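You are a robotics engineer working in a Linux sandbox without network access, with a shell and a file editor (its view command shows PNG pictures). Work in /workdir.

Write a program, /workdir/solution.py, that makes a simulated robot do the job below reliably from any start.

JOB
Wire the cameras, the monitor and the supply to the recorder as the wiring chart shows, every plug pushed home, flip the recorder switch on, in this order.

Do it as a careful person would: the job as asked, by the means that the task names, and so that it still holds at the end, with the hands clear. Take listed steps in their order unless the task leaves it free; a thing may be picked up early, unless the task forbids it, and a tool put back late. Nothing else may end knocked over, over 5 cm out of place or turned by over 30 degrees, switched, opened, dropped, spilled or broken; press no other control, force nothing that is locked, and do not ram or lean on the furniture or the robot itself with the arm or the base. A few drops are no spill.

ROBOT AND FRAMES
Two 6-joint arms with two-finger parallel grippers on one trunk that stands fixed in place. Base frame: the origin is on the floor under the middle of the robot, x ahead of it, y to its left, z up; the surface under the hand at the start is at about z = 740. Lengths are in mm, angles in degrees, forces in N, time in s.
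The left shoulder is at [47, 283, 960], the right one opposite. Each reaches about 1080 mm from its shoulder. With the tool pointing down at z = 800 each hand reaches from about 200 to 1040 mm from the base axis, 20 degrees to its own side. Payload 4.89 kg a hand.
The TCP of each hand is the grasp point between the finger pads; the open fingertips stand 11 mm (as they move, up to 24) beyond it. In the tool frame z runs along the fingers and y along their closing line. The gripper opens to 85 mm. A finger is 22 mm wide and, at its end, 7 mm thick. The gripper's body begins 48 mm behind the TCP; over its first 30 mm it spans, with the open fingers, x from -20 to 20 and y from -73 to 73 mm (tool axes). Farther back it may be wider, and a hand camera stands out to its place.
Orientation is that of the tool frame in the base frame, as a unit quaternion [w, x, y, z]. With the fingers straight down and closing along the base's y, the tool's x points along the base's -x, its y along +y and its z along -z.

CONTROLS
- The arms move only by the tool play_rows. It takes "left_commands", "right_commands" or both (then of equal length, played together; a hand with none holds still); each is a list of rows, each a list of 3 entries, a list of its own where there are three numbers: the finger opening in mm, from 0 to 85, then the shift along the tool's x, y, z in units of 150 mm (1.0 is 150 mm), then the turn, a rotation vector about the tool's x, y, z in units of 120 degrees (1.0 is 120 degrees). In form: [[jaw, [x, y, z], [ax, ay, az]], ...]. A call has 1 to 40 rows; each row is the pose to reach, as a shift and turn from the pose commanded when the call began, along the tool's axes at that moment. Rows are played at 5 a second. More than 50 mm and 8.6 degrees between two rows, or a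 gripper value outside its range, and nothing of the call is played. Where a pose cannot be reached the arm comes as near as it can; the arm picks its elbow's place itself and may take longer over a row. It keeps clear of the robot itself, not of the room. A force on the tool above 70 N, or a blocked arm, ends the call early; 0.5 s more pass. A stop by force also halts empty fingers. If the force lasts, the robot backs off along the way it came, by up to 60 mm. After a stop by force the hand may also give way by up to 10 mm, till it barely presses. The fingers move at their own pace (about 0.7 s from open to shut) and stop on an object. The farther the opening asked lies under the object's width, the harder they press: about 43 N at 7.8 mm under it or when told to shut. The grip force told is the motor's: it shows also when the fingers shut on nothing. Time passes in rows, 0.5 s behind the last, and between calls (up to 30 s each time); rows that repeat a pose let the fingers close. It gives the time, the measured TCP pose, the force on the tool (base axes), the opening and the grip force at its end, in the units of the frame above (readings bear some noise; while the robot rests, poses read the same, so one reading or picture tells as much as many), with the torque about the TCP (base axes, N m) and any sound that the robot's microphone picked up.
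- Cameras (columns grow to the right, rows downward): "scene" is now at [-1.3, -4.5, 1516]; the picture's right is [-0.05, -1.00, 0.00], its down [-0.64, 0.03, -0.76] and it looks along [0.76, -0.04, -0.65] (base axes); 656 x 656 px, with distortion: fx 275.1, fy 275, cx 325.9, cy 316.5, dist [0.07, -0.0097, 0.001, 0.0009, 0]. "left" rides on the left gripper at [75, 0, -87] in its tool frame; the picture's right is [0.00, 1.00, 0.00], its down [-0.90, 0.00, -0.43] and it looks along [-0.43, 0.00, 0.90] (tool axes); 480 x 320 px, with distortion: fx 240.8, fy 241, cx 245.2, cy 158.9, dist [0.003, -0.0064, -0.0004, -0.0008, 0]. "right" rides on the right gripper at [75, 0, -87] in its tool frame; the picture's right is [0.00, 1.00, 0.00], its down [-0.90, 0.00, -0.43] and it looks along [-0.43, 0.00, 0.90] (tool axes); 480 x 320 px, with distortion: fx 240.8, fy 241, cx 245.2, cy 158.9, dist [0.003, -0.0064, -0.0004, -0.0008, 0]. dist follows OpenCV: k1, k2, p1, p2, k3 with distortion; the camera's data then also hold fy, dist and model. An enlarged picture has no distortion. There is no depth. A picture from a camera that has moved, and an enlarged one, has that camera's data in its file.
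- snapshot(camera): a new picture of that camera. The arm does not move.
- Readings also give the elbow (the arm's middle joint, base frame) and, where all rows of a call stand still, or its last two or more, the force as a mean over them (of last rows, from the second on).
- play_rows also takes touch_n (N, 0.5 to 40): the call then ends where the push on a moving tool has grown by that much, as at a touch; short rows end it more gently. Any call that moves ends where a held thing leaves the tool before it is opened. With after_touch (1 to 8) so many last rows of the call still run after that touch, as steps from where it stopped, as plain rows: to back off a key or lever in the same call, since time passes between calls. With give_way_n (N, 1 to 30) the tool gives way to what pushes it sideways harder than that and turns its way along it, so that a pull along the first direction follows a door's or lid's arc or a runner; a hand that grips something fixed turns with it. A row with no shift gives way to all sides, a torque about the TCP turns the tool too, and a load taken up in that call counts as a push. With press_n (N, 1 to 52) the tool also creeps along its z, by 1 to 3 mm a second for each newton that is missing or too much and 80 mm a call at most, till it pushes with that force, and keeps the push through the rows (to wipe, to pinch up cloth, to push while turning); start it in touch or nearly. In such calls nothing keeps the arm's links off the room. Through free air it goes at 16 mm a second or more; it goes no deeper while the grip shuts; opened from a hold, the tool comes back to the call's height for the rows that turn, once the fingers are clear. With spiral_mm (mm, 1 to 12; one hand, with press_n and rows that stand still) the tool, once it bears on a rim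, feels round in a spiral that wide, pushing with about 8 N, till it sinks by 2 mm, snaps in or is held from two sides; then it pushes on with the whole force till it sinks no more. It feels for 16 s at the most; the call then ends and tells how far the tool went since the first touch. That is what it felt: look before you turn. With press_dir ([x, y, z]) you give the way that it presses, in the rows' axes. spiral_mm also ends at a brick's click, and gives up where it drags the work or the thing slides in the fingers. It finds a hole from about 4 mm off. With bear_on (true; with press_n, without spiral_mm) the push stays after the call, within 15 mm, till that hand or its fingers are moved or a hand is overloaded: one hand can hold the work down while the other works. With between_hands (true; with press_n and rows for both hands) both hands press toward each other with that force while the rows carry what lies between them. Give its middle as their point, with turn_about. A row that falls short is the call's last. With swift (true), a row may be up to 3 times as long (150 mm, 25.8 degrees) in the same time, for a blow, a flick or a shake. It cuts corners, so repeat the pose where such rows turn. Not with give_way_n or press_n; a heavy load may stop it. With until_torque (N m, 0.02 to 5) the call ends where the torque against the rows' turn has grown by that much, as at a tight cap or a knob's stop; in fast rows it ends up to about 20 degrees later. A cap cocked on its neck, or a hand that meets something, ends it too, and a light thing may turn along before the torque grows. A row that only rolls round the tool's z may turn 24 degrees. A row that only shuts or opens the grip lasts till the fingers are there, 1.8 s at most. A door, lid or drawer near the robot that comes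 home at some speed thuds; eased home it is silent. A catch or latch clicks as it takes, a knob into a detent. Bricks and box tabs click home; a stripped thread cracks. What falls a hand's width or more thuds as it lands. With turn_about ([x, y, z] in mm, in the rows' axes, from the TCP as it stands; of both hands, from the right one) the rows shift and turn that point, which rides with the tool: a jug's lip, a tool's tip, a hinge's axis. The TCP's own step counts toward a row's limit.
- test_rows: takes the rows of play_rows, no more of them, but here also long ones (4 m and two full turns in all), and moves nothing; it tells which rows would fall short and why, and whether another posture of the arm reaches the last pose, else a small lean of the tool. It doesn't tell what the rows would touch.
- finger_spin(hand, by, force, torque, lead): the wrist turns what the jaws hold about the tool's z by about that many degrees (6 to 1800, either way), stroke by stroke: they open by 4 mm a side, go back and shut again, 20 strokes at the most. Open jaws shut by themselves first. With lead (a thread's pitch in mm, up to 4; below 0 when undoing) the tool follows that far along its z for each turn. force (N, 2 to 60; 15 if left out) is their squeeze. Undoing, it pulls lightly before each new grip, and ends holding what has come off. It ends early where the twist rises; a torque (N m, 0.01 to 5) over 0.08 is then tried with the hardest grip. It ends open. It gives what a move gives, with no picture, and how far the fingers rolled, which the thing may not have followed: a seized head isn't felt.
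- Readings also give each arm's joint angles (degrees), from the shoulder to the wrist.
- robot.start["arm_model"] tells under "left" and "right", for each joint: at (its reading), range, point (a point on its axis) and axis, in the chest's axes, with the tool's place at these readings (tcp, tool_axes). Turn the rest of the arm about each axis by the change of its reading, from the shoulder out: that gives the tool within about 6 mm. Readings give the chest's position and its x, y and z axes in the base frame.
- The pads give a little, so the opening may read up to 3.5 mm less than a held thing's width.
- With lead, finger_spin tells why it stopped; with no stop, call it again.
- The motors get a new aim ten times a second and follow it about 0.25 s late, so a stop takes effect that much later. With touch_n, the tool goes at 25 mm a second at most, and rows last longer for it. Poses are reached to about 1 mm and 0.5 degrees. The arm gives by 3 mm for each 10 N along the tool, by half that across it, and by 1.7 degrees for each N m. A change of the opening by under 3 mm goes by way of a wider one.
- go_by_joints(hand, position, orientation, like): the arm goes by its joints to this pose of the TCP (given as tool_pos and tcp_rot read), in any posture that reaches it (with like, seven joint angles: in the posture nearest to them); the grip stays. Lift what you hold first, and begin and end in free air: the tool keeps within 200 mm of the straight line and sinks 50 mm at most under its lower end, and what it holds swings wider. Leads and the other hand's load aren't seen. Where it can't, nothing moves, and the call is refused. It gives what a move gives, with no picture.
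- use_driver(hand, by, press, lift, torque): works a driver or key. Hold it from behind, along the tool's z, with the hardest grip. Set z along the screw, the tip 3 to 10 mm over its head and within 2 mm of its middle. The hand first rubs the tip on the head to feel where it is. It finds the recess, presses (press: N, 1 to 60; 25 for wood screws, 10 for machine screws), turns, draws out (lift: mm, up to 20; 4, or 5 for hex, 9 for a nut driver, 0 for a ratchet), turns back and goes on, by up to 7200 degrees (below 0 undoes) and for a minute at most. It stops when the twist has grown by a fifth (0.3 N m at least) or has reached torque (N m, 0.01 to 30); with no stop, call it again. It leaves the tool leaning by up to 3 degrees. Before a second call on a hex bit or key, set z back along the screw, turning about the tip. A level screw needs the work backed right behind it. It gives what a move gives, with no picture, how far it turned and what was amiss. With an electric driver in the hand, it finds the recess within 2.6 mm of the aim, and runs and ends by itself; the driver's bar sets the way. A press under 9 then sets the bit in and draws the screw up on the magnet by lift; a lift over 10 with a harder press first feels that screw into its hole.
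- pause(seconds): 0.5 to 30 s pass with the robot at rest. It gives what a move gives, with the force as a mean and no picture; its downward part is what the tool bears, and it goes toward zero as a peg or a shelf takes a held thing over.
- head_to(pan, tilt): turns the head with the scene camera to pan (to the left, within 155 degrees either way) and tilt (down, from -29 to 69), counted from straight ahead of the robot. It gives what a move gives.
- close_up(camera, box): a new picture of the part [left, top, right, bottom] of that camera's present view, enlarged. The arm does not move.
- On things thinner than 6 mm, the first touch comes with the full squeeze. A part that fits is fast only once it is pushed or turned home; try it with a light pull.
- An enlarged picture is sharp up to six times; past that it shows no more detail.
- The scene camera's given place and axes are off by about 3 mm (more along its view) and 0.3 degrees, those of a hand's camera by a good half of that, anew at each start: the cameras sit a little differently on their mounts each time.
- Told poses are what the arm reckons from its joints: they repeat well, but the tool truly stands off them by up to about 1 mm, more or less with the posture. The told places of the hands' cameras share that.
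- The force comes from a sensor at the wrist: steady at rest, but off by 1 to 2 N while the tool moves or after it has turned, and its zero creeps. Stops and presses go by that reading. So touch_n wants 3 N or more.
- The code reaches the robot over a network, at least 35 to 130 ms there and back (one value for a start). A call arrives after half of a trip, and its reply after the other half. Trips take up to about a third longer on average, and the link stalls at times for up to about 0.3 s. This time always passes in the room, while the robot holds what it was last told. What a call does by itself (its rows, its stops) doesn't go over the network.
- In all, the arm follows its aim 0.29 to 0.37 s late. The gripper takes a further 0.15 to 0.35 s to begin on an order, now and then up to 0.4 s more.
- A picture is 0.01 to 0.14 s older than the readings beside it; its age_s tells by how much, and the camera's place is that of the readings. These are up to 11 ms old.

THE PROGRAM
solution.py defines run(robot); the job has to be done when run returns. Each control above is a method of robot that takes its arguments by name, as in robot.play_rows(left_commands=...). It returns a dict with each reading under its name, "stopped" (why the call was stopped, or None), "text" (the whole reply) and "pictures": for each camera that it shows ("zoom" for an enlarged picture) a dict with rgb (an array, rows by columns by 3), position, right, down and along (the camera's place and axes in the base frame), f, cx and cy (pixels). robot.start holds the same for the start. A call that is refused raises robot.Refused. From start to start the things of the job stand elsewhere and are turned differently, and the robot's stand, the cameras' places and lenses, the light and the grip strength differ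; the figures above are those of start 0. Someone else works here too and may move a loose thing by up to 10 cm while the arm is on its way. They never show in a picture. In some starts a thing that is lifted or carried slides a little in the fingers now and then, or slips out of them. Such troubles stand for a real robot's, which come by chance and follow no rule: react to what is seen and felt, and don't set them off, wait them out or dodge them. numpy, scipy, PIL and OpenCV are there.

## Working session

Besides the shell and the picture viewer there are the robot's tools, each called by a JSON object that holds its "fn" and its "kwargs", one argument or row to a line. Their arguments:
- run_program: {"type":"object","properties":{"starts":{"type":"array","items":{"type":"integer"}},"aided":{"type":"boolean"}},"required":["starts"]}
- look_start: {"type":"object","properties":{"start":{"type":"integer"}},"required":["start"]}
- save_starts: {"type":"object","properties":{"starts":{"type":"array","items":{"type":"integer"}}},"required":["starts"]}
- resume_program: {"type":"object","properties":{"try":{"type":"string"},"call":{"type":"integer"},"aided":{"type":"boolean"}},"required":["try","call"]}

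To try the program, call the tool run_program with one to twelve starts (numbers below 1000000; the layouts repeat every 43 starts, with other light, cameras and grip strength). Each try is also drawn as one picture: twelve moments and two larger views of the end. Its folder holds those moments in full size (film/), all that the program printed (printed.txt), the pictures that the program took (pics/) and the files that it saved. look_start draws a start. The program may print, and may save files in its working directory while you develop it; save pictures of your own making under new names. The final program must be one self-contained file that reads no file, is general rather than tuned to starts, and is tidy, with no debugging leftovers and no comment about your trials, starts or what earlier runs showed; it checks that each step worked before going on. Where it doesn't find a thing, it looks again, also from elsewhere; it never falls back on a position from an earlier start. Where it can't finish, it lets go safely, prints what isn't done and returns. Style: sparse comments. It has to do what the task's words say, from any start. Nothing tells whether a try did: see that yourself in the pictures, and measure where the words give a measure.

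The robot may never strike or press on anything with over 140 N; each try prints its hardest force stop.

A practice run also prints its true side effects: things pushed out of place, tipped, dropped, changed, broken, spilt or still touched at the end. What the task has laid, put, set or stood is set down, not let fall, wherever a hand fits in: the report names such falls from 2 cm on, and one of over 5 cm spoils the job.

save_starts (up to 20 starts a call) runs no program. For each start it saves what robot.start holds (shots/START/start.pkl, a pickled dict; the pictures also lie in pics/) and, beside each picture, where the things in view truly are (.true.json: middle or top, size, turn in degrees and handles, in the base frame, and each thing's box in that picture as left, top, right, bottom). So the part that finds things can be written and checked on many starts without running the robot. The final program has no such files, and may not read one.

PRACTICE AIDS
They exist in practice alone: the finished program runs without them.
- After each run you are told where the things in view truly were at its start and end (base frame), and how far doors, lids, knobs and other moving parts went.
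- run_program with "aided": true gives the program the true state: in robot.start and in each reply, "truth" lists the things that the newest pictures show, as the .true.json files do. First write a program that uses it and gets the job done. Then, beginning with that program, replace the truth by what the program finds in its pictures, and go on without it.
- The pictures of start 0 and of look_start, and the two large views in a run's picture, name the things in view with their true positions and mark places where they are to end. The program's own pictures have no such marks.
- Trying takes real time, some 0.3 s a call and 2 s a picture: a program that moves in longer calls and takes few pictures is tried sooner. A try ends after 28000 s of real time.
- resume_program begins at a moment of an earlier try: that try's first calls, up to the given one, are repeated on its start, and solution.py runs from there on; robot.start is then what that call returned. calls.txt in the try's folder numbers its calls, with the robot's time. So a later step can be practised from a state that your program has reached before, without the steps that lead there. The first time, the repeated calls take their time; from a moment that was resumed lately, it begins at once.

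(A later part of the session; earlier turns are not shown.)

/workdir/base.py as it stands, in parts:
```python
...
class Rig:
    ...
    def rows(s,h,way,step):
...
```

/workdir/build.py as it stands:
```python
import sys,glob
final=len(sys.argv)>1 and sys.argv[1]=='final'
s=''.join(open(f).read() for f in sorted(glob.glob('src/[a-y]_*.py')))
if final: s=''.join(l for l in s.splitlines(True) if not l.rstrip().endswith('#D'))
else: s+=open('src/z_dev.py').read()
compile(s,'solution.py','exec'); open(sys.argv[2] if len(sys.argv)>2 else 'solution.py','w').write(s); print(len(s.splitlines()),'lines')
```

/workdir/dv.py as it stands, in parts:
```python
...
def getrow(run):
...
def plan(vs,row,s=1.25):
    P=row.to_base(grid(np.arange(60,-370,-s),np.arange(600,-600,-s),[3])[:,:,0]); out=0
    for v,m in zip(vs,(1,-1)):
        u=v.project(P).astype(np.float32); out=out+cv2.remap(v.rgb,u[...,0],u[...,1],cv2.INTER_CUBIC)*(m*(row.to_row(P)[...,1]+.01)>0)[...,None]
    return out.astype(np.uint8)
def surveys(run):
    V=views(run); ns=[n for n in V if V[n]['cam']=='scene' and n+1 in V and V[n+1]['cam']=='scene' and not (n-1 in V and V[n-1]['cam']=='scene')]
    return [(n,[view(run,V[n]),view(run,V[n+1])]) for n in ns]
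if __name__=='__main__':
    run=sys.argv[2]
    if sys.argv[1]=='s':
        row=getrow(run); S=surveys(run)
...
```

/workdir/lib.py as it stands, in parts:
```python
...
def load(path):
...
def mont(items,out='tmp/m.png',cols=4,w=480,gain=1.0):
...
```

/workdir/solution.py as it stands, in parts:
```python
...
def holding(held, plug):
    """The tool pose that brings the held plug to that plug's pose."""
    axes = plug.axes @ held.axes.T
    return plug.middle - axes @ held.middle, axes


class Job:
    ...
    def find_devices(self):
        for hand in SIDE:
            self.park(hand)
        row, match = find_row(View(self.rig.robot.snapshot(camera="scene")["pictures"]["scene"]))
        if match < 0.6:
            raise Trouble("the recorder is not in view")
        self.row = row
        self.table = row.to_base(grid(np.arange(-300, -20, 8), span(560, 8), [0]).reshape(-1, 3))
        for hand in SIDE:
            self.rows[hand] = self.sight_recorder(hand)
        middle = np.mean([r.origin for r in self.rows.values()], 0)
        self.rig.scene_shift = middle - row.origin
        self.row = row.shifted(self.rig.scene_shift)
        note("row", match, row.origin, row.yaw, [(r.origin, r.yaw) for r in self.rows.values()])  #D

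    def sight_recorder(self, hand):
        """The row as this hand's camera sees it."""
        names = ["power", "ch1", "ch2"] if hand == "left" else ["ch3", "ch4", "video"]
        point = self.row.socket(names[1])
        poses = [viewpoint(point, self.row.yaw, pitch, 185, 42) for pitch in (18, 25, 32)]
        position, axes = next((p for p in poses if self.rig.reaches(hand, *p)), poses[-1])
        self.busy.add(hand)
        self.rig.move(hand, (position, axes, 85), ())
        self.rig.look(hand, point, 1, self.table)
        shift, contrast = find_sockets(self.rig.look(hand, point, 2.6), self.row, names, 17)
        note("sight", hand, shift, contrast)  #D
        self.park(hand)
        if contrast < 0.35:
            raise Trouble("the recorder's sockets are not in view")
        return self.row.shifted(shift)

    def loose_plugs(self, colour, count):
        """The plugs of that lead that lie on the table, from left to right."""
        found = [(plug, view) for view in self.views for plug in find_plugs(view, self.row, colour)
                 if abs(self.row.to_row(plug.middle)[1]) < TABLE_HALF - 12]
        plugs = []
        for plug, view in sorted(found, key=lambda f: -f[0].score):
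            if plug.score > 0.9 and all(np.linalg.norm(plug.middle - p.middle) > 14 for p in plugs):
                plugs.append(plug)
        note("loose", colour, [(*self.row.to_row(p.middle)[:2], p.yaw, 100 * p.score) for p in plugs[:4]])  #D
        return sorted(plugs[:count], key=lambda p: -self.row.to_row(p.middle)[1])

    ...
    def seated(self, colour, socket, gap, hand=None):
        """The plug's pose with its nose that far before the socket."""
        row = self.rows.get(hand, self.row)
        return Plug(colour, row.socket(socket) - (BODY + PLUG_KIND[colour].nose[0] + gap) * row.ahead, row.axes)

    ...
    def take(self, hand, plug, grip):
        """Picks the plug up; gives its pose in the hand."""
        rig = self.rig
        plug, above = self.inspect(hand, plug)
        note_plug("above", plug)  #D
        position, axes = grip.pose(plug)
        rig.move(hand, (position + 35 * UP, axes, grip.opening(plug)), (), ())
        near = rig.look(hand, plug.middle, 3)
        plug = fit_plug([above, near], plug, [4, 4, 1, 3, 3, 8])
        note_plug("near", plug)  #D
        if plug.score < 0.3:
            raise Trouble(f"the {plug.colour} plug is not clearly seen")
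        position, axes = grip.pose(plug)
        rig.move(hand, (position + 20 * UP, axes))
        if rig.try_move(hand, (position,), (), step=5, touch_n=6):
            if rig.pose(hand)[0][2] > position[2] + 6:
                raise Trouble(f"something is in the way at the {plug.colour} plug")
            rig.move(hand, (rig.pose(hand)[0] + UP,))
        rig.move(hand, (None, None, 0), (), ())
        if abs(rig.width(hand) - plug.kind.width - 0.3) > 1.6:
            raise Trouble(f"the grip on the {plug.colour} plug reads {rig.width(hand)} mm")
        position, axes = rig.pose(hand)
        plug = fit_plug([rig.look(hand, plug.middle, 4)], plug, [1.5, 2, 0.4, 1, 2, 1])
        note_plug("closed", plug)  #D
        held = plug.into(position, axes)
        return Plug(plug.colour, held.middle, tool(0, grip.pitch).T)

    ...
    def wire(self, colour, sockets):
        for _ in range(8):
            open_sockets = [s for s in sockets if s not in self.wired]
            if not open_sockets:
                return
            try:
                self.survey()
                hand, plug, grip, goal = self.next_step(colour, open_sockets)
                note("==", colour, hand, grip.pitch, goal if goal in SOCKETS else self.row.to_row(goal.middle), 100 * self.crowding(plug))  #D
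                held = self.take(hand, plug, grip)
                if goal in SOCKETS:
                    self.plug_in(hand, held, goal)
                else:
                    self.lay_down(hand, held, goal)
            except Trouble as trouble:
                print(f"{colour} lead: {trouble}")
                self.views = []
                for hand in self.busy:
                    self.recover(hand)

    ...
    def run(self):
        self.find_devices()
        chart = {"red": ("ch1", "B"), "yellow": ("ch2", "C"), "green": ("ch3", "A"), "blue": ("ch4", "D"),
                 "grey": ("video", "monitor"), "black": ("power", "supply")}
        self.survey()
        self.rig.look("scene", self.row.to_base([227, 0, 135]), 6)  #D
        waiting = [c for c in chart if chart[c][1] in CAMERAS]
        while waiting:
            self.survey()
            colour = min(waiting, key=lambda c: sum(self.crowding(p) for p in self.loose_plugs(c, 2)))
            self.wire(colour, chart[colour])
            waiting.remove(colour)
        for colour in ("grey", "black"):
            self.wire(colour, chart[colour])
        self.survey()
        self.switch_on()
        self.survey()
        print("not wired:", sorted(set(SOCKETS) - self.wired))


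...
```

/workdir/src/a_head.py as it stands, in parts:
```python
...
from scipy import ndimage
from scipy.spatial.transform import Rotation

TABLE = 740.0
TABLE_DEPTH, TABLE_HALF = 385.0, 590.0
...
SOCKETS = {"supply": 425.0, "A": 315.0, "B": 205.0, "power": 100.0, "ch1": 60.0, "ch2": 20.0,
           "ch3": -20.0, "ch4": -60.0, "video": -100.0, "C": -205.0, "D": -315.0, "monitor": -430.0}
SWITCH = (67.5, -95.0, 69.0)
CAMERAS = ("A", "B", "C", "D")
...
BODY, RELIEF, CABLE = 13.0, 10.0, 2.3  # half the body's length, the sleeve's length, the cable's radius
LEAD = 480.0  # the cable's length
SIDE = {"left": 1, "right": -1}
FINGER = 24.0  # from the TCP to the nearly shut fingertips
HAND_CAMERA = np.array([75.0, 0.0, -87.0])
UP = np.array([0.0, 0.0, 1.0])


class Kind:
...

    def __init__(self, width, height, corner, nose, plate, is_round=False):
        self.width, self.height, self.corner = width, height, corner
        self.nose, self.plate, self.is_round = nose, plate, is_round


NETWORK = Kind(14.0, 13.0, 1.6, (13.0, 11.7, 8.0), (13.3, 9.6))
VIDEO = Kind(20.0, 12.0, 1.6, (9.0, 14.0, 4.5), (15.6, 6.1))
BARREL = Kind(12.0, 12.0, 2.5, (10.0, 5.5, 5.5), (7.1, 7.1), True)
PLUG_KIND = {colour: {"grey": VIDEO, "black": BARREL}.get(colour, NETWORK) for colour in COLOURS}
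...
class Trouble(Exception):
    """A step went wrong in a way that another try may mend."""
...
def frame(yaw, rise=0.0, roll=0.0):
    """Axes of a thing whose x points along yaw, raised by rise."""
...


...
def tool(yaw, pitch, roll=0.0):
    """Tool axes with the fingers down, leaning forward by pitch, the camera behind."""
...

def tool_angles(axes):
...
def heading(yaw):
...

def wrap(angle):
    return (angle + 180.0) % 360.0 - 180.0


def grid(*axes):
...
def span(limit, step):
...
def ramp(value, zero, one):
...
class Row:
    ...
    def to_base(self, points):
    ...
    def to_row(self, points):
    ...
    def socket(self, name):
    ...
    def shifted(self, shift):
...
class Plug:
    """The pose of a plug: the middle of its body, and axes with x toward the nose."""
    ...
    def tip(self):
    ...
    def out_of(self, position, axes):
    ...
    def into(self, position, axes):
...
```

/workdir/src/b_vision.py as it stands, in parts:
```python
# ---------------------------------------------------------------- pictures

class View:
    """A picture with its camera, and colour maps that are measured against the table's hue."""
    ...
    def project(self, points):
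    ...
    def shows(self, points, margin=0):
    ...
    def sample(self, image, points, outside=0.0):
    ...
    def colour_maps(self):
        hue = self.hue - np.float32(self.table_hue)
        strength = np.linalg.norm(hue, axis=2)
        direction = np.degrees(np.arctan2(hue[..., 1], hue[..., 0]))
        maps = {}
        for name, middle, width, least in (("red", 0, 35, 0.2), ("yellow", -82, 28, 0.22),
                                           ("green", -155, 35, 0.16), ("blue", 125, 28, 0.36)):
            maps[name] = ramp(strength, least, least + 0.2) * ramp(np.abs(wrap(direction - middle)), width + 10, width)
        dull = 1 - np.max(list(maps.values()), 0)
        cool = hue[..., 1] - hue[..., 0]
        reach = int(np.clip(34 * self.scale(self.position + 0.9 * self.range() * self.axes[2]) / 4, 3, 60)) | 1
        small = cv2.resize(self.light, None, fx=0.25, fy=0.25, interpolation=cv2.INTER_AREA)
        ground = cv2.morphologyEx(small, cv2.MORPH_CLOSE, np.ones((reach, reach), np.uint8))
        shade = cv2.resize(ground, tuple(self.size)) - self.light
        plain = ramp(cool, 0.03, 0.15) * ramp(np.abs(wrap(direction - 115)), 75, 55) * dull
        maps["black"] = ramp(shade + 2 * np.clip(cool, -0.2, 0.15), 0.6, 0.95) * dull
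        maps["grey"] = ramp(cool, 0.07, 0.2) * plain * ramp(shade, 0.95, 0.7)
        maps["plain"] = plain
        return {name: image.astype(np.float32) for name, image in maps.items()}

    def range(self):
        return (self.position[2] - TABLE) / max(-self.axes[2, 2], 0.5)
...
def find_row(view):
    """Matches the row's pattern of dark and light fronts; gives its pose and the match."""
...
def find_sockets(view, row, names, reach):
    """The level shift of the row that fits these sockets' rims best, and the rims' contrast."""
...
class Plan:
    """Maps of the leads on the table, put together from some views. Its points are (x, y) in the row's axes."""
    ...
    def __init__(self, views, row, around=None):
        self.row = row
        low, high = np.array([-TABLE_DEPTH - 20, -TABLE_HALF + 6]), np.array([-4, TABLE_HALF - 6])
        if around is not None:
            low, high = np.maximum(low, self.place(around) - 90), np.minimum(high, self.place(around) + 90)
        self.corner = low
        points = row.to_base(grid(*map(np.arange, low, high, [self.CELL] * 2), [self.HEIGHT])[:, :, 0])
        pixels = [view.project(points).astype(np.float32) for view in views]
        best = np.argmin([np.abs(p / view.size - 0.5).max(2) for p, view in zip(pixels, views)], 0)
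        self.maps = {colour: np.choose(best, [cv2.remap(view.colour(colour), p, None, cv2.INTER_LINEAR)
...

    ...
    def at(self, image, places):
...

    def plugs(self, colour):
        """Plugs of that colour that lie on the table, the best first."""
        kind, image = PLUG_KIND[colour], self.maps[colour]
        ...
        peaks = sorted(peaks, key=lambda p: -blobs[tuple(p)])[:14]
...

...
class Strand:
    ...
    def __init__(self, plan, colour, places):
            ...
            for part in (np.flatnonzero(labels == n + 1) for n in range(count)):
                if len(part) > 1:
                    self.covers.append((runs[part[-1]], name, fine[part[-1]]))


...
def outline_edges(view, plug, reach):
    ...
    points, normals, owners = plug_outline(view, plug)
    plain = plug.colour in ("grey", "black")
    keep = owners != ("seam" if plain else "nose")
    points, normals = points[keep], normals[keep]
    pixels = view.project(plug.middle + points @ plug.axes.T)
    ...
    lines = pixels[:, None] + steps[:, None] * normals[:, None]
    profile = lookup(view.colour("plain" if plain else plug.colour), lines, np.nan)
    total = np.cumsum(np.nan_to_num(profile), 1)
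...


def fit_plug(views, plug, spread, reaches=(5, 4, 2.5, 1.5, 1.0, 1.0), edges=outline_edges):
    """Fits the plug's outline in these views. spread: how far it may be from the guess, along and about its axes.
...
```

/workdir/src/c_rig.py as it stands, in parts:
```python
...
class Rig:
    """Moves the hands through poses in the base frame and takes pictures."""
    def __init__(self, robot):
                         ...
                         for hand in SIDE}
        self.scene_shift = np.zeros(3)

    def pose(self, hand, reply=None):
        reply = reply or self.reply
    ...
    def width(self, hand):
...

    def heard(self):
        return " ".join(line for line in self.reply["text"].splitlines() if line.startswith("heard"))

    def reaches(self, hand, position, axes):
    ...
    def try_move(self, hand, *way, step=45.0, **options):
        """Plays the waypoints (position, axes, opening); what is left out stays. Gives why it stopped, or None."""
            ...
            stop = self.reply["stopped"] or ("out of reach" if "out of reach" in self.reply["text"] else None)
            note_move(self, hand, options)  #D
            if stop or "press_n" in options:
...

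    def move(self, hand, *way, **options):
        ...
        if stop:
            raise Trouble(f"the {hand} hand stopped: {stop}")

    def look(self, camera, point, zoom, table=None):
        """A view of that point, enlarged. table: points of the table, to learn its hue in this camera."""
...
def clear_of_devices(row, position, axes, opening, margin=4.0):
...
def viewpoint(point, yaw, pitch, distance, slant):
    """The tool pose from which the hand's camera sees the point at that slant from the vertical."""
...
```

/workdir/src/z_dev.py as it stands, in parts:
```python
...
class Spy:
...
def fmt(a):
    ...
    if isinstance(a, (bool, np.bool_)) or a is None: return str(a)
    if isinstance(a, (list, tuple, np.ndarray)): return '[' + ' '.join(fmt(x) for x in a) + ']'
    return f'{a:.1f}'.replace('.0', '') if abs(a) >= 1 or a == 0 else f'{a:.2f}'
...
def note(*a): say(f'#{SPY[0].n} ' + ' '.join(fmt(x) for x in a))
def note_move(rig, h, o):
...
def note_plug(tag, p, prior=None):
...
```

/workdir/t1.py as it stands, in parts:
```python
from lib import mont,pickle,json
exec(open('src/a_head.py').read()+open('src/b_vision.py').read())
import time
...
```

```bash
cd /workdir && python - <<'E'
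s=open('src/b_vision.py').read()
s=s.replace("np.array([-4, TABLE_HALF - 6])","np.array([-9, TABLE_HALF - 6])")
s=s.replace('''                if len(part) > 1:
                    self.covers.append((runs[part[-1]], name, fine[part[-1]]))
''','''                ring = fine[part[len(part) // 2]] + np.linspace(9, 16, 3)[:, None, None] * RING
                aside = np.linalg.norm(ring[:, :, None] - fine, axis=3).min(2) > 4.5
                if len(part) > 1 and (plan.at(plan.maps[name], ring) * aside).max(1).mean() > 0.4:
                    self.covers.append((runs[part[-1]], name, fine[part[-1]]))
''')
s=s.replace('''    def plugs(self, colour):
''','''    def room(self, image):
        """The distance from each cell to the nearest thing in that map."""
        return ndimage.distance_transform_edt(ndimage.binary_opening(image > 0.35, np.ones((2, 2))) == 0) * self.CELL

    def plugs(self, colour):
''')
s=s.replace('''        maps["plain"] = plain
''','''        maps["plain"] = plain
        maps["any"] = np.max([image for image in maps.values()], 0)
        maps["dark"] = np.clip(1.25 * (1 - np.exp(-shade)), 0, 1)
''')
s=s.replace('''    plain = plug.colour in ("grey", "black")
    keep = owners != ("seam" if plain else "nose")
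''','''    keep = owners != ("seam" if plug.colour == "grey" else "nose")
''')
s=s.replace('''view.colour("plain" if plain else plug.colour)''','''view.colour({"grey": "plain", "black": "dark"}.get(plug.colour, plug.colour))''')
s+='''

def fit_cable(views, colour, point, yaw):
    """The point and the yaw of the cable that runs near that point, and how clearly it shows."""
    places = point * [1, 1, 0] + grid([0], span(15, 0.75), TABLE + np.arange(CABLE, 36, 1.5)).reshape(-1, 3) @ frame(yaw).T
    pattern = grid(span(12, 3), [-5.5, -1.2, 0, 1.2, 5.5], [0]).reshape(-1, 3)
    weights = np.where(np.abs(pattern[:, 1]) > 3, -0.4 / 18, 1 / 27)
    results = []
    for turn in yaw + span(30, 5):
        points = places[:, None] + pattern @ frame(turn).T
        scores = np.mean([view.sample(view.colour(colour), points) @ weights for view in views], 0)
        scores -= 0.003 * (places[:, 2] - TABLE)
        results.append((scores.max(), tuple(places[scores.argmax()]), turn))
    score, place, yaw = max(results)
    return np.array(place), yaw, score


def filled(views, points):
    """How surely a lead fills these points: it must show there in every view."""
    return ramp(np.min([view.sample(view.colour("any"), points) for view in views], 0), 0.3, 0.6)
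'''
open('src/b_vision.py','w').write(s)
s=open('src/a_head.py').read()
s=s.replace('''UP = np.array([0.0, 0.0, 1.0])
''','''UP = np.array([0.0, 0.0, 1.0])
RING = np.stack([np.cos(np.arange(32) * np.pi / 16), np.sin(np.arange(32) * np.pi / 16)], 1)
''')
s=s.replace('''def wrap(''','''def bearing(vector):
    return np.degrees(np.arctan2(vector[..., 1], vector[..., 0]))


def wrap(''')
open('src/a_head.py','w').write(s)
s=open('src/c_rig.py').read()
s=s.replace('''    def heard(self):
        return " ".join(line for line in self.reply["text"].splitlines() if line.startswith("heard"))
''','''    def heard(self, sound):
        """Whether that sound was heard since it was last asked for."""
        found = sound in self.sounds
        self.sounds.discard(sound)
        return found
''')
s=s.replace('''        self.scene_shift = np.zeros(3)
''','''        self.scene_shift = np.zeros(3)
        self.sounds = set()
''')
s=s.replace('''            note_move(''','''            self.sounds.update(word.strip(",;.") for line in self.reply["text"].splitlines()
                               if line.startswith("heard") for word in line.split())
            note_move(''')
s=s.replace('''raise Trouble(f"the {hand} hand stopped: {stop}")''','''raise Trouble(f"the {hand} hand {stop.split(';')[0]}")''')
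open('src/c_rig.py','w').write(s)
E
cat > src/d_job.py <<'E'


# ---------------------------------------------------------------- the job

class Grip:
    """How a plug is taken: the tool's lean, where the fingertips sit along and above it, and the gap a side."""

    def __init__(self, pitch, along=-1.5, lift=0.0, gap=7.0):
        self.pitch, self.along, self.lift, self.gap = pitch, along, lift, gap

    def opening(self, plug):
        return plug.kind.width + 2 * self.gap

    def pose(self, plug):
        pitch = self.pitch + (plug.rise if abs(plug.rise) > 4 else 0.0)
        axes = tool(plug.yaw, pitch)
        tips = plug.point(self.along)
        tips[2] = self.lift + max(TABLE + 1.2 + 11 * abs(np.sin(np.radians(pitch))),
                                  tips[2] - plug.kind.height / 2 + 11 * np.sin(np.radians(self.pitch)))
        return tips - FINGER * axes[:, 2], axes

    def held(self, plug):
        return plug.into(*self.pose(plug))


def holding(held, plug):
    """The tool pose that brings the held plug to that plug's pose."""
    axes = plug.axes @ held.axes.T
    return plug.middle - axes @ held.middle, axes


def obstruction(views, position, axes, width, opening):
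    """How much of other things (mm3) the fingers would meet on their way down and shut."""
    sides = np.arange(width / 2 + 2.2, opening / 2 + 7, 1.5)
    points = grid(span(11.25, 1.5), np.append(sides, -sides), [FINGER]).reshape(-1, 3)
    weights = np.where(np.abs(points[:, 1]) > opening / 2 + 3.5, 0.4, 1.0)
    heights = np.arange(2.5, 40, 1.5)
    columns = (position + points @ axes.T)[:, None] + heights[:, None] * UP
    return 1.5 ** 3 * (filled(views, columns) * np.where(heights > 16, 0.5, 1.0)).sum(1) @ weights


def dragged(end, paths, length):
    """Where the far end of a cable comes to lie when its near end follows each of these paths."""
    end = np.broadcast_to(end, paths[:, 0].shape)
    for leg in range(paths.shape[1] - 1):
        for hand in np.linspace(paths[:, leg], paths[:, leg + 1], 25):
            end = hand + (end - hand) * np.minimum(1, length / (np.linalg.norm(end - hand, axis=1, keepdims=True) + 1e-6))
    return end


def path_lengths(paths):
    return np.linalg.norm(np.diff(paths, axis=1), axis=2).sum(1)


class End:
    """A loose plug with the cable behind it, its socket, and the place of the lead's other plug."""

    def __init__(self, plan, plug, socket, other, other_is_wired):
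        self.plug, self.colour, self.socket = plug, plug.colour, socket
        self.place, self.strand = plan.place(plug.middle), plan.strand(plug)
        self.other = self.strand.places[-1] if other is None else other
        self.other_is_wired = other_is_wired


class Job:
    CARRY = 56.0  # height of a carried plug: over the plugs in the sockets
    FRONT = 24.0  # gap at which the socket shows beyond the nose
    TUG = 9.0  # pull at which a carried lead counts as caught

    def __init__(self, robot):
        self.rig = Rig(robot)
        self.wired = {}  # socket: colour
        self.busy = set(SIDE)
        self.row, self.rows, self.table, self.plan = None, {}, None, None
        self.failures = []
        self.offsets = {hand: [] for hand in SIDE}  # how far to its left a hand's camera sees a held plug
        self.held = None

    # ------------------------------------------------------------ looking

    def park(self, hand):
        position, axes = self.rig.pose(hand)
        home = np.array([540.0, SIDE[hand] * 530.0, 1000.0])
        way = [(home, tool(0, 0))]
        if self.row is not None:
            home[0] = min(home[0], self.row.origin[0] - 200)
            x, y, z = self.row.to_row(position)
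            way[:0] = [(self.row.to_base([x, y, max(z, 110)]),), (self.row.to_base([min(x, -170), y, max(z, 170)]),)]
        self.rig.move(hand, *way)
        self.busy.discard(hand)

    def survey(self):
        if self.plan is None or self.busy:
            for hand in sorted(self.busy):
                self.park(hand)
            self.plan = Plan([self.rig.look("scene", self.row.to_base([-200, y, 0]), 4, self.table)
                              for y in (420, 0, -420)], self.row)

    def find_devices(self):
        for hand in SIDE:
            self.park(hand)
        row, match = find_row(View(self.rig.robot.snapshot(camera="scene")["pictures"]["scene"]))
        if match < 0.6:
            raise Trouble("the recorder is not in view")
        self.row = row
        self.table = row.to_base(grid(np.arange(-350, -20, 8), span(560, 8), [0]).reshape(-1, 3))
        for hand in SIDE:
            self.rows[hand] = self.sight_recorder(hand)
        middle = np.mean([r.origin for r in self.rows.values()], 0)
        self.rig.scene_shift = middle - row.origin
        self.row = row.shifted(self.rig.scene_shift)
        note("row", match, row.origin, row.yaw, [(r.origin, r.yaw) for r in self.rows.values()])  #D

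    def sight_recorder(self, hand):
        """The row as this hand's camera sees it."""
        names = ["power", "ch1", "ch2"] if hand == "left" else ["ch3", "ch4", "video"]
        point = self.row.socket(names[1])
        poses = [viewpoint(point, self.row.yaw, pitch, 185, 42) for pitch in (18, 25, 32)]
        position, axes = next((p for p in poses if self.rig.reaches(hand, *p)), poses[-1])
        self.busy.add(hand)
        self.rig.move(hand, (position, axes, 85), ())
        self.rig.look(hand, point, 1, self.table)
        shift, contrast = find_sockets(self.rig.look(hand, point, 2.6), self.row, names, 17)
        note("sight", hand, shift, contrast)  #D
        self.park(hand)
        if contrast < 0.35:
            raise Trouble("the recorder's sockets are not in view")
        return self.row.shifted(shift)

    def loose_plugs(self, colour, count):
        """The plugs of that lead that lie on the table, from left to right."""
        plugs = []
        for plug in self.plan.plugs(colour):
            x, y = self.plan.place(plug.middle)
            at_socket = x > -45 and any(c == colour and abs(y - SOCKETS[s]) < 30 for s, c in self.wired.items())
            plug.score -= 0.3 * at_socket + 0.12 * self.failed("see", colour, (x, y))
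            if plug.score > 0.85 and self.plan.place(plug.tip())[0] < 8:
                plugs.append(plug)
        plugs.sort(key=lambda p: -p.score)
        note("loose", colour, [(*self.plan.place(p.middle), p.yaw, 100 * p.score) for p in plugs[:4]])  #D
        return sorted(plugs[:count], key=lambda p: -self.plan.place(p.middle)[1])

    def hover_poses(self, hand, point, yaw):
        """Poses from which the hand's camera looks down on the point: from above, then from the sides."""
        def best(shifts):
            poses = ((position + shift * heading(yaw + 90), axes) for shift in shifts for pitch in (0, 10, 20, 30)
                     for distance in (205, 250)
                     for position, axes in [viewpoint(point, yaw, pitch, distance, pitch + 13)])
            return next((pose for pose in poses if self.fits(hand, *pose, 60)), None)

        above = best([0])
        return above and [pose for pose in (above, best([100, 60]), best([-100, -60])) if pose]

    def look_down(self, hand, point, pose):
        x, y, z = self.row.to_row(pose[0])
        self.busy.add(hand)
        self.rig.move(hand, (self.row.to_base([min(x, -170), y, z + 30]), pose[1], 60), pose, ())
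        return self.rig.look(hand, point, 1.7, self.table)

    def look_aside(self, hand, point, poses):
        views = []
        for pose in poses[1:]:
            self.rig.move(hand, poses[0], pose, ())
            views.append(self.rig.look(hand, point, 2.3))
        self.rig.move(hand, poses[0])
        return views

    # ------------------------------------------------------------ planning

    def failed(self, what, colour, place):
        return sum(w == what and c == colour and np.linalg.norm(p - place) < 22 for w, c, p in self.failures)

    def fits(self, hand, position, axes, opening):
        return self.rig.reaches(hand, position, axes) and clear_of_devices(self.row, position, axes, opening)

    def placed(self, colour, place, yaw=0.0, height=None):
        height = PLUG_KIND[colour].height / 2 if height is None else height
        return Plug(colour, self.row.to_base([*place, height]), frame(self.row.yaw + yaw))

    def seated(self, colour, socket, gap, hand=None):
        """The plug's pose with its nose that far before the socket."""
        row = self.rows.get(hand, self.row)
        return Plug(colour, row.socket(socket) - (BODY + PLUG_KIND[colour].nose[0] + gap) * row.ahead, row.axes)

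    def suits(self, hand, grip, plug, goal):
        """Whether that hand can take the plug with that grip and bring it to the goal."""
        position, axes = grip.pose(plug)
        there, there_axes = holding(grip.held(plug), goal)
        return (all(self.fits(hand, position + z * UP, axes, grip.opening(plug)) for z in (0, 55))
                and all(self.rig.reaches(hand, there + z * UP, there_axes) for z in (0, 25))
                and clear_of_devices(self.row, there, there_axes, plug.kind.width, 0))

    def least_pitch(self, hand, plug, goal):
        return next((pitch for pitch in (12, 18, 24, 30) if self.suits(hand, Grip(pitch), plug, goal)), None)

    def awkwardness(self, room, places, yaws):
        """How hard a plug would be to take at these places: 0 for easy, 1 and more for hard."""
        x, y = np.moveaxis(places, -1, 0)
        return (ramp(self.plan.at(room, places), 34, 8) + 1.5 * ramp(x, -80, -35) + ramp(np.abs(wrap(yaws)), 100, 140)
                + 3 * ramp(-x, TABLE_DEPTH - 60, TABLE_DEPTH - 25) + 3 * ramp(np.abs(y), TABLE_HALF - 70, TABLE_HALF - 35))

    def free_places(self, colour, wanted):
        """Places at which a plug could be laid down, the best first."""
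        places = grid(np.arange(-330, -60, 6), span(TABLE_HALF - 70, 6))
        cost = (np.linalg.norm(places - wanted, axis=2)
                + 400 * self.awkwardness(self.plan.room(self.plan.others(colour)), places, 0))
        best = np.flatnonzero(cost == ndimage.minimum_filter(cost, 3))
        return places.reshape(-1, 2)[best[np.argsort(cost.ravel()[best])]]

    def route(self, end, goal):
        """The way for a carried plug that leaves the lead's other plug easiest to take."""
        start = end.place
        side = np.sign(goal[1] - start[1])
        near = min(-110, (start[0] + goal[0]) / 2)
        paths = np.array([[start, [lane, start[1] + side * min(80, 0.3 * abs(goal[1] - start[1]))],
                           [lane, np.clip(goal[1] + side * beyond, -TABLE_HALF + 20, TABLE_HALF - 20)], goal]
                          for lane in (near, -170, -230, -290, -335) for beyond in (0, 60, 130)])
        cost = path_lengths(paths) / 1500
        if not end.other_is_wired:
            other = dragged(end.other, paths, LEAD + 15)
            moved = ramp(np.linalg.norm(other - end.other, axis=1), 0, 40)
            cost += moved * self.awkwardness(self.plan.room(self.plan.others(end.colour)), other, 0)
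        return paths[np.argsort(cost)]

    def plan_take(self, end):
        """The cost of taking the plug to its socket, or on to the other hand, and the action."""
        home = self.seated(end.colour, end.socket, -end.plug.kind.nose[0])
        hands = sorted(SIDE, key=lambda h: -SIDE[h] * (end.plug.middle[1] + home.middle[1]))
        hands = [hand for hand in hands if self.hover_poses(hand, end.plug.middle, end.plug.yaw)]
        direct = [(pitch, n) for n, hand in enumerate(hands) for pitch in [self.least_pitch(hand, end.plug, home)] if pitch]
        if direct:
            return 0.0, lambda: self.connect(hands[min(direct)[1]], end, home)
        yaw = 45 * np.sign(SOCKETS[end.socket] - end.place[1])
        for place in self.free_places(end.colour, [-310, -self.row.origin[1]])[:12]:
            spot = self.placed(end.colour, place, yaw)
            hand = next((hand for hand in hands if self.least_pitch(hand, end.plug, spot)), None)
            if hand and np.linalg.norm(place - end.place) > 40 and any(self.least_pitch(h, spot, home) for h in SIDE):
                return 0.2, lambda: self.relay(hand, end, spot)
        return None

    def tied_run(self, end, sockets):
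        """How far behind the plug a wired lead lies across its cable, if the cable is too short to go round it."""
        ends = [(-35, SOCKETS[socket]) for socket in sockets]
        return max([run + 1 for run, colour, place in end.strand.covers if run < 270 and colour in self.wired.values()
                    and np.linalg.norm(place - ends, axis=1).sum() > LEAD + 50], default=0)

    def plan_pull(self, end, tied):
        """The cost of pinching the cable and drawing the plug out to a free place, and the action."""
        plan, strand, colour = self.plan, end.strand, end.colour
        everything = np.maximum(plan.others(colour), plan.maps[colour])
        pads = grid(span(15, 3), [-17, -14, -11, -8, -5.5, 5.5, 8, 11, 14, 17]).reshape(-1, 2)
        pinches = []
        for place, run, yaw, seen in zip(strand.places, strand.runs, strand.yaws, strand.seen):
            if 10 < run < 300 and place[0] > 15 - TABLE_DEPTH:
                crowd = plan.at(everything, place + pads @ frame(yaw)[:2, :2].T).mean()
                pinches.append((run / 300 + 12 * crowd + 2 * ramp(seen, 0.6, 0.2) + 2.5 * (run < tied + 12)
                                + 1.5 * self.failed("pull", colour, place), run, yaw, place))
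        for cost, run, yaw, place in sorted(pinches, key=lambda p: p[0])[:15]:
            point = self.row.to_base([*place, CABLE])
            for hand in sorted(SIDE, key=lambda h: -SIDE[h] * point[1]):
                for turn, pitch in itertools.product((0, 180) if abs(yaw) < 110 else (180, 0), (0, 10, 20)):
                    axes = tool(wrap(self.row.yaw + yaw + turn), pitch)
                    if (self.fits(hand, point - FINGER * axes[:, 2], axes, 20)
                            and self.hover_poses(hand, point, tool_angles(axes)[0])):
                        way = self.pull_way(hand, end, place, run, yaw, axes, tied)
                        if way:
                            return cost + way[0], lambda: self.pull(hand, colour, point, axes, way[1])
        return None

    def pull_way(self, hand, end, place, run, yaw, axes, tied):
        """The best waypoints (place, yaw of the tool) for a hand that has pinched the cable, and their cost."""
        plan, length = self.plan, run + RELIEF + BODY
        firsts = [place - heading(yaw)[:2] * step for step in (20, 80, 160)]
        lasts = grid(np.arange(-345, -100, 30), place[1] + span(400, 40)).reshape(-1, 2)
        paths = np.array([[place, np.maximum(first, [-TABLE_DEPTH - 40, -TABLE_HALF]), last]
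                          for first in firsts for last in lasts if abs(last[1]) < TABLE_HALF - 30])
        plugs = dragged(end.place, paths, length)
        yaws = bearing(plugs - paths[:, -1])
        others = plan.others(end.colour)
        cells = plan.corner + plan.CELL * np.moveaxis(np.indices(others.shape), 0, -1)
        moving = np.vstack([end.place, end.strand.places[end.strand.runs < run + 90]])
        rest = plan.maps[end.colour] * (cKDTree(moving).query(cells, distance_upper_bound=20)[0] > 18)
        room = plan.room(np.maximum(others, rest))
        crossed = (plan.at(room, np.linspace(plugs, paths[:, -1], 60)) < 3).any(0)
        cost = (2 * self.awkwardness(room, plugs, yaws) + (1.5 if tied else 0.5) * crossed + path_lengths(paths) / 900
                + 3 * (np.linalg.norm(plugs - end.place, axis=1) < 40))
        if end.other_is_wired:
            cost += 9 * (np.linalg.norm(paths - end.other, axis=2).max(1) > LEAD - run + 5)
        else:
            other = dragged(end.other, paths, LEAD - run + 15)
            cost += 0.7 * ramp(np.linalg.norm(other - end.other, axis=1), 0, 40) * self.awkwardness(plan.room(others), other, 0)
        start, pitch, _ = tool_angles(axes)
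        for n in np.argsort(cost)[:60]:
            way = [(paths[n, 1], start), (paths[n, 2], np.clip(start + wrap(yaws[n] - yaw), -120, 120))]
            if cost[n] < 9 and all(self.fits(hand, self.row.to_base([*p, z]), tool(a, pitch), 10)
                                   for p, a in way for z in (FINGER, 65)):
                return cost[n], way
        return None

    def ends(self, colour, sockets):
        """The lead's loose ends, the one that leads the way first."""
        free = sorted((s for s in sockets if s not in self.wired), key=lambda s: -SOCKETS[s])
        plugs = self.loose_plugs(colour, len(free))
        places = [self.plan.place(plug.middle) for plug in plugs]
        if plugs and np.mean([SOCKETS[s] for s in free]) < np.mean(places, 0)[1]:
            free, plugs, places = free[::-1], plugs[::-1], places[::-1]
        if len(free) == 1:
            others = [np.array([-BODY, SOCKETS[s]]) for s in sockets if s in self.wired]
        else:
            others = places[::-1] if len(plugs) == 2 else [None]
        return [End(self.plan, plug, socket, other, len(free) == 1) for plug, socket, other in zip(plugs, free, others)]

    def next_action(self, colour, sockets):
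        choices = []
        for rank, end in enumerate(self.ends(colour, sockets)):
            tied, take = self.tied_run(end, sockets), self.plan_take(end)
            if take:
                cost = take[0] + 2.2 * rank + 6 * (tied > 0) + 3.5 * self.failed("take", colour, end.place)
                choices.append((cost, take[1]))
                note("  take", rank, end.place, cost, "tied", tied, [(r, c) for r, c, _ in end.strand.covers])  #D
            if not choices or min(cost for cost, _ in choices) > 1 + 2 * rank:
                pull = self.plan_pull(end, tied)
                if pull:
                    choices.append((1 + 2 * rank + pull[0] + 0.8 * self.failed("draw", colour, end.place), pull[1]))
                    note("  pull", rank, end.place, choices[-1][0])  #D
                    self.failures.append(("draw", colour, end.place))
        if not choices:
            raise Trouble(f"no {colour} plug is in view and within reach")
        return min(choices, key=lambda choice: choice[0])[1]

    def next_lead(self, leads):
        """The lead to wire next: one that lies on top, and whose wired cable will bury the others least."""
        ends = {colour: self.ends(colour, sockets) for colour, sockets in leads.items()}

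        def cost(colour):
            low, high = sorted(SOCKETS[s] for s in leads[colour])
            above = {c for end in ends[colour] for run, c, _ in end.strand.covers if c in leads and run < 260}
            buried = sum(abs(end.place[1] - np.mean([SOCKETS[s] for s in leads[c]])) / 2
                         for c in leads if c != colour for end in ends[c] if low - 15 < end.place[1] < high + 15)
            return 300 * len(above - {colour}) + buried + 500 * (not ends[colour])

        note("order", [(c, cost(c)) for c in leads])  #D
        return min(leads, key=cost)

    # ------------------------------------------------------------ handling

    def inspect(self, hand, plug):
        """Looks at the plug with the hand's camera, also from the sides if other things lie near it."""
        colour, poses = plug.colour, self.hover_poses(hand, plug.middle, plug.yaw)
        views = [self.look_down(hand, plug.middle, poses[0])]
        plan = Plan(views, self.row, plug.middle)
        found = [p for p in plan.plugs(colour) if np.linalg.norm(p.middle - plug.middle) < 32
                 and abs(wrap(p.yaw - plug.yaw)) < 45]
        if not found:
            self.failures.append(("see", colour, self.plan.place(plug.middle)))
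            raise Trouble(f"the {colour} plug is not where it seemed to be")
        plug = fit_plug(views, found[0], [8, 8, 1, 3, 3, 15])
        note_plug("above", plug)  #D
        half = plug.kind.width / 2
        beside = grid(span(33, 1.5), np.append(np.arange(half + 3, 32, 1.5), -np.arange(half + 3, 32, 1.5)), [-3])
        if filled(views, plug.middle + beside @ plug.axes.T).mean() < 0.004 and plug.score > 0.4:
            return plug, views, [4, 4, 1, 3, 3, 8]
        views += self.look_aside(hand, plug.middle, poses)
        back = (views[0].position - plug.middle) / (views[0].position - plug.middle)[2]
        fits = [fit_plug(views, Plug(colour, plug.middle + z * back, plug.axes), [5, 5, 3, 12, 10, 10]) for z in (0, 6, 13)]
        plug = max(fits, key=lambda p: p.score)
        note_plug("aside", plug)  #D
        return plug, views, [3, 3, 1.5, 6, 5, 6]

    def choose_grip(self, hand, plug, goal, views):
        """The grip that keeps the fingers clearest of other things."""
        choices = []
        for pitch, along, lift, gap in itertools.product((12, 6, 18, 24, 30), (-1.5, 3, -6), (0, 4.3), (7, 4)):
            grip = Grip(pitch, along, lift, gap)
            if (lift == 0 or pitch <= 12) and self.suits(hand, grip, plug, goal):
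                met = obstruction(views, *grip.pose(plug), plug.kind.width, grip.opening(plug))
                taste = abs(pitch - 12) * (-0.5 if lift else 1) + 3 * abs(along + 1.5) + 7 * lift + 3 * (7 - gap)
                choices.append((met + taste, met, grip))
        if not choices:
            raise Trouble(f"the hand cannot get at the {plug.colour} plug")
        _, met, grip = min(choices, key=lambda choice: choice[0])
        note("grip", vars(grip).values(), "met", met, "plain", choices[0][1])  #D
        if met > 70 + 60 * self.failed("take", plug.colour, self.plan.place(plug.middle)):
            raise Trouble(f"other leads lie too near the {plug.colour} plug")
        return grip

    def lower(self, hand, position, axes, force):
        """Goes down to that pose or to a touch; gives the height that is left."""
        self.rig.try_move(hand, (position, axes), (), step=5, touch_n=force)
        return self.rig.pose(hand)[0][2] - position[2]

    def sideways(self, hand, axes):
        return -np.median(self.offsets[hand] or [0.0]) * axes[:, 1]

    def take(self, hand, plug, goal):
        """Picks the plug up with a grip that suits the goal."""
        rig = self.rig
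        plug, views, spread = self.inspect(hand, plug)
        grip = self.choose_grip(hand, plug, goal, views)
        position, axes = grip.pose(plug)
        rig.move(hand, (position + 75 * UP, axes, grip.opening(plug)), (position + 42 * UP,), ())
        near = rig.look(hand, plug.middle, 3)
        plug = fit_plug(views + [near], plug, spread)
        still_there = near.sample(near.colour("any"), plug.point(span(8, 2)[:, None])).mean()
        note_plug("near", plug)  #D
        if plug.score < 0.22 or still_there < 0.5 or not self.suits(hand, grip, plug, goal):
            raise Trouble(f"the {plug.colour} plug is not clearly seen")
        position, axes = grip.pose(plug)
        position = position + self.sideways(hand, axes)
        rig.move(hand, (position + 36 * UP, axes))
        left = self.lower(hand, position, axes, 6)
        if left > 6:
            raise Trouble(f"something is in the way at the {plug.colour} plug")
        if left > 1.5:
            rig.move(hand, (rig.pose(hand)[0] + UP,))
        rig.move(hand, (None, None, 0), (), ())
        if abs(rig.width(hand) - plug.kind.grip) > 0.7:
            raise Trouble(f"the grip on the {plug.colour} plug reads {rig.width(hand)} mm")
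        position, axes = rig.pose(hand)
        square = Plug(plug.colour, plug.middle, frame(tool_angles(axes)[0], plug.rise))
        seen = fit_plug([rig.look(hand, plug.middle, 4)], square, [1.5, 2, 0.4, 1, 2, 1])
        note_plug("closed", seen)  #D
        middle = seen.into(position, axes).middle
        self.held = Plug(plug.colour, middle, tool(0, tool_angles(axes)[1] - plug.rise * (abs(plug.rise) > 4)).T)
        if seen.score > 0.5:
            self.offsets[hand].append(middle[1])

    def carry(self, hand, paths, goal):
        """Brings the held plug over the goal by the first of these paths that the hand can follow."""
        start = self.held.out_of(*self.rig.pose(hand))
        first, last = wrap(start.yaw - self.row.yaw), wrap(goal.yaw - self.row.yaw)
        for path in paths:
            along = 55 * np.clip((path[2, 1] - path[1, 1]) / 400, -1, 1)
            places = [self.plan.place(start.middle), *path[1:]]
            yaws = [first, (first + along) / 2, (along + last) / 2, last]
            way = [holding(self.held, self.placed(start.colour, p, a, self.CARRY)) for p, a in zip(places, yaws)]
            if all(self.fits(hand, *pose, 20) for pose in way[1:]):
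                break
        note("carry", places)  #D
        self.rig.move(hand, (way[0][0],), *way[1:], step=25, touch_n=self.TUG)

    def let_go(self, hand):
        position, axes = self.rig.pose(hand)
        self.held = None
        self.rig.move(hand, (None, None, max(self.rig.width(hand), 7) + 9), (), (position - 35 * axes[:, 2],))

    def lay_down(self, hand, spot):
        self.lower(hand, *holding(self.held, spot), 4)
        self.let_go(hand)

    def relay(self, hand, end, spot):
        note("== relay", end.colour, hand, self.plan.place(spot.middle))  #D
        self.failures.append(("take", end.colour, end.place))
        self.take(hand, end.plug, spot)
        self.carry(hand, self.route(end, self.plan.place(spot.middle)), spot)
        self.lay_down(hand, spot)

    def connect(self, hand, end, home):
        note("== connect", end.colour, hand, end.socket)  #D
        try:
            self.take(hand, end.plug, home)
        finally:
            self.failures.append(("take", end.colour, end.place))
        before = self.seated(end.colour, end.socket, 65, hand)
        self.carry(hand, self.route(end, self.plan.place(before.middle)), before)
        spread = [2, 0.5, 1, 1, 4, 0.5]
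        for raised in (0, 2.5, -2.5):
            self.measure_held(hand, spread)
            if self.push_home(hand, end.socket, raised):
                self.let_go(hand)
                self.wired[end.socket] = end.colour
                self.rig.look(hand, home.middle, 3)  #D
                return
            spread = [1, 0.5, 3, 1, 6, 0.5]
            position, axes = holding(self.held, before)
            self.rig.move(hand, (position + 20 * UP, axes), (), step=20, touch_n=self.TUG)
        raise Trouble(f"the {end.colour} plug does not go into socket {end.socket}")

    def measure_held(self, hand, spread):
        """Sees how the plug now sits in the fingers."""
        pose = self.rig.pose(hand)
        plug = self.held.out_of(*pose)
        view = self.rig.look(hand, plug.middle, 3.6)
        seen = fit_plug([view], plug, spread)
        note_plug("held", seen, plug)  #D
        if seen.score < 0.25 or abs(self.rig.width(hand) - plug.kind.grip) > 0.7:
            raise Trouble(f"the {plug.colour} plug has shifted in the fingers")
        self.held = seen.into(*pose)

    def push_home(self, hand, socket, raised):
        """Lines the nose up with the socket and presses it in; gives whether it is fast."""
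        rig, held = self.rig, self.held
        colour, nose = held.colour, held.kind.nose[0]
        rig.move(hand, holding(held, self.seated(colour, socket, self.FRONT, hand)), (), step=20, touch_n=self.TUG)
        view = rig.look(hand, held.out_of(*rig.pose(hand)).point(BODY + 8), 3.6)
        shift, contrast = find_sockets(view, self.rows[hand], [socket], 4.5)
        note("socket", socket, shift, 100 * contrast)  #D
        row = self.rows[hand].shifted(shift * (contrast > 0.5))
        position, axes = holding(held, self.seated(colour, socket, 3, hand))
        rig.move(hand, (position + row.origin - self.rows[hand].origin + raised * UP, axes), (), step=10)
        rig.heard("snap")
        rig.try_move(hand, (), (), press_n=22, press_dir=(row.ahead @ axes).tolist(), spiral_mm=4)
        position, axes = rig.pose(hand)
        depth = row.to_row(held.out_of(position, axes).tip())[0]
        note("pressed", "snap" in rig.sounds, row.to_row(held.out_of(position, axes).tip()) - [nose, SOCKETS[socket], 36])  #D
        if rig.heard("snap"):
            return True
        rig.look(hand, held.out_of(position, axes).middle, 4)  #D
        rig.move(hand, (position - 1.5 * row.ahead,), ())
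        rig.try_move(hand, (position - (max(depth, 0) + 8) * row.ahead,), step=1.5, touch_n=7)
        if depth > nose - 2.5 and np.linalg.norm(rig.pose(hand)[0] - position) < 4:
            rig.try_move(hand, (), (), (), press_n=25, press_dir=(row.ahead @ axes).tolist())
            return True
        if abs(depth) < 6:
            self.held = Plug(colour, held.point(-depth), held.axes)
        return False

    def pull(self, hand, colour, point, axes, way):
        rig, (yaw, pitch, _) = self.rig, tool_angles(axes)
        note("== pull", colour, hand, self.plan.place(point), yaw, pitch, way)  #D
        self.failures.append(("pull", colour, self.plan.place(point)))
        poses = self.hover_poses(hand, point, yaw)
        views = [self.look_down(hand, point, poses[0])]
        views += self.look_aside(hand, point, poses)
        choices = []
        for along in (0, -9, 9):
            place, turn, score = fit_cable(views, colour, point + along * heading(yaw), yaw)
            axes = tool(turn, pitch)
            place[2] = max(place[2] - 5, TABLE - 0.5 + 11 * np.sin(np.radians(pitch)))
            position = place - FINGER * axes[:, 2] + self.sideways(hand, axes)
            met = obstruction(views, position, axes, 2 * CABLE + 2, 15)
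            note("cable", self.row.to_row(place), turn, 100 * score, "met", met)  #D
            if score > 0.35 and met < 120 and self.fits(hand, position, axes, 15):
                choices.append((met + abs(along) - 100 * score, position, axes))
        if not choices:
            raise Trouble(f"the {colour} cable cannot be pinched there")
        _, position, axes = min(choices, key=lambda choice: choice[0])
        rig.move(hand, (position + 75 * UP, axes, 15), (position + 38 * UP,), ())
        if self.lower(hand, position, axes, 4) > 4:
            raise Trouble(f"something is in the way at the {colour} cable")
        rig.move(hand, (None, None, 0), (), ())
        rig.look(hand, position + FINGER * axes[:, 2], 2.5)  #D
        if not 1.5 < rig.width(hand) < 6.5:
            raise Trouble(f"the grip on the {colour} cable reads {rig.width(hand)} mm")
        way = [(self.row.to_base([*place, FINGER + 35]), tool(yaw, pitch)) for place, yaw in way]
        rig.move(hand, (position + 15 * UP,), *way, step=25, touch_n=self.TUG)
        self.lower(hand, way[-1][0] - 31 * UP, way[-1][1], 4)
        self.let_go(hand)

    def recover(self, hand):
        """Sets down whatever the hand holds, at a free place if it is a plug, and lifts the hand clear."""
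        rig = self.rig
        if self.held is not None and rig.width(hand) > 6:
            plug = self.held.out_of(*rig.pose(hand))
            here = self.plan.place(plug.middle)
            for place in self.free_places(plug.colour, np.minimum(here, [-120, TABLE_HALF]))[:10]:
                spot = self.placed(plug.colour, place, np.clip(plug.yaw, -45, 45))
                position, axes = holding(self.held, spot)
                if self.fits(hand, position, axes, 40) and rig.reaches(hand, position + 50 * UP, axes):
                    rig.try_move(hand, (position + 50 * UP, axes), step=25, touch_n=self.TUG)
                    break
        position, axes = rig.pose(hand)
        if rig.jaw[hand] == 0 and rig.width(hand) > 1.5 and self.row.to_row(position)[0] < -25:
            tips = position + axes @ [11 * np.sign(-axes[2, 0]), 0, FINGER]
            self.lower(hand, position + (TABLE + 1.5 - tips[2]) * UP, axes, 4)
        self.held = None
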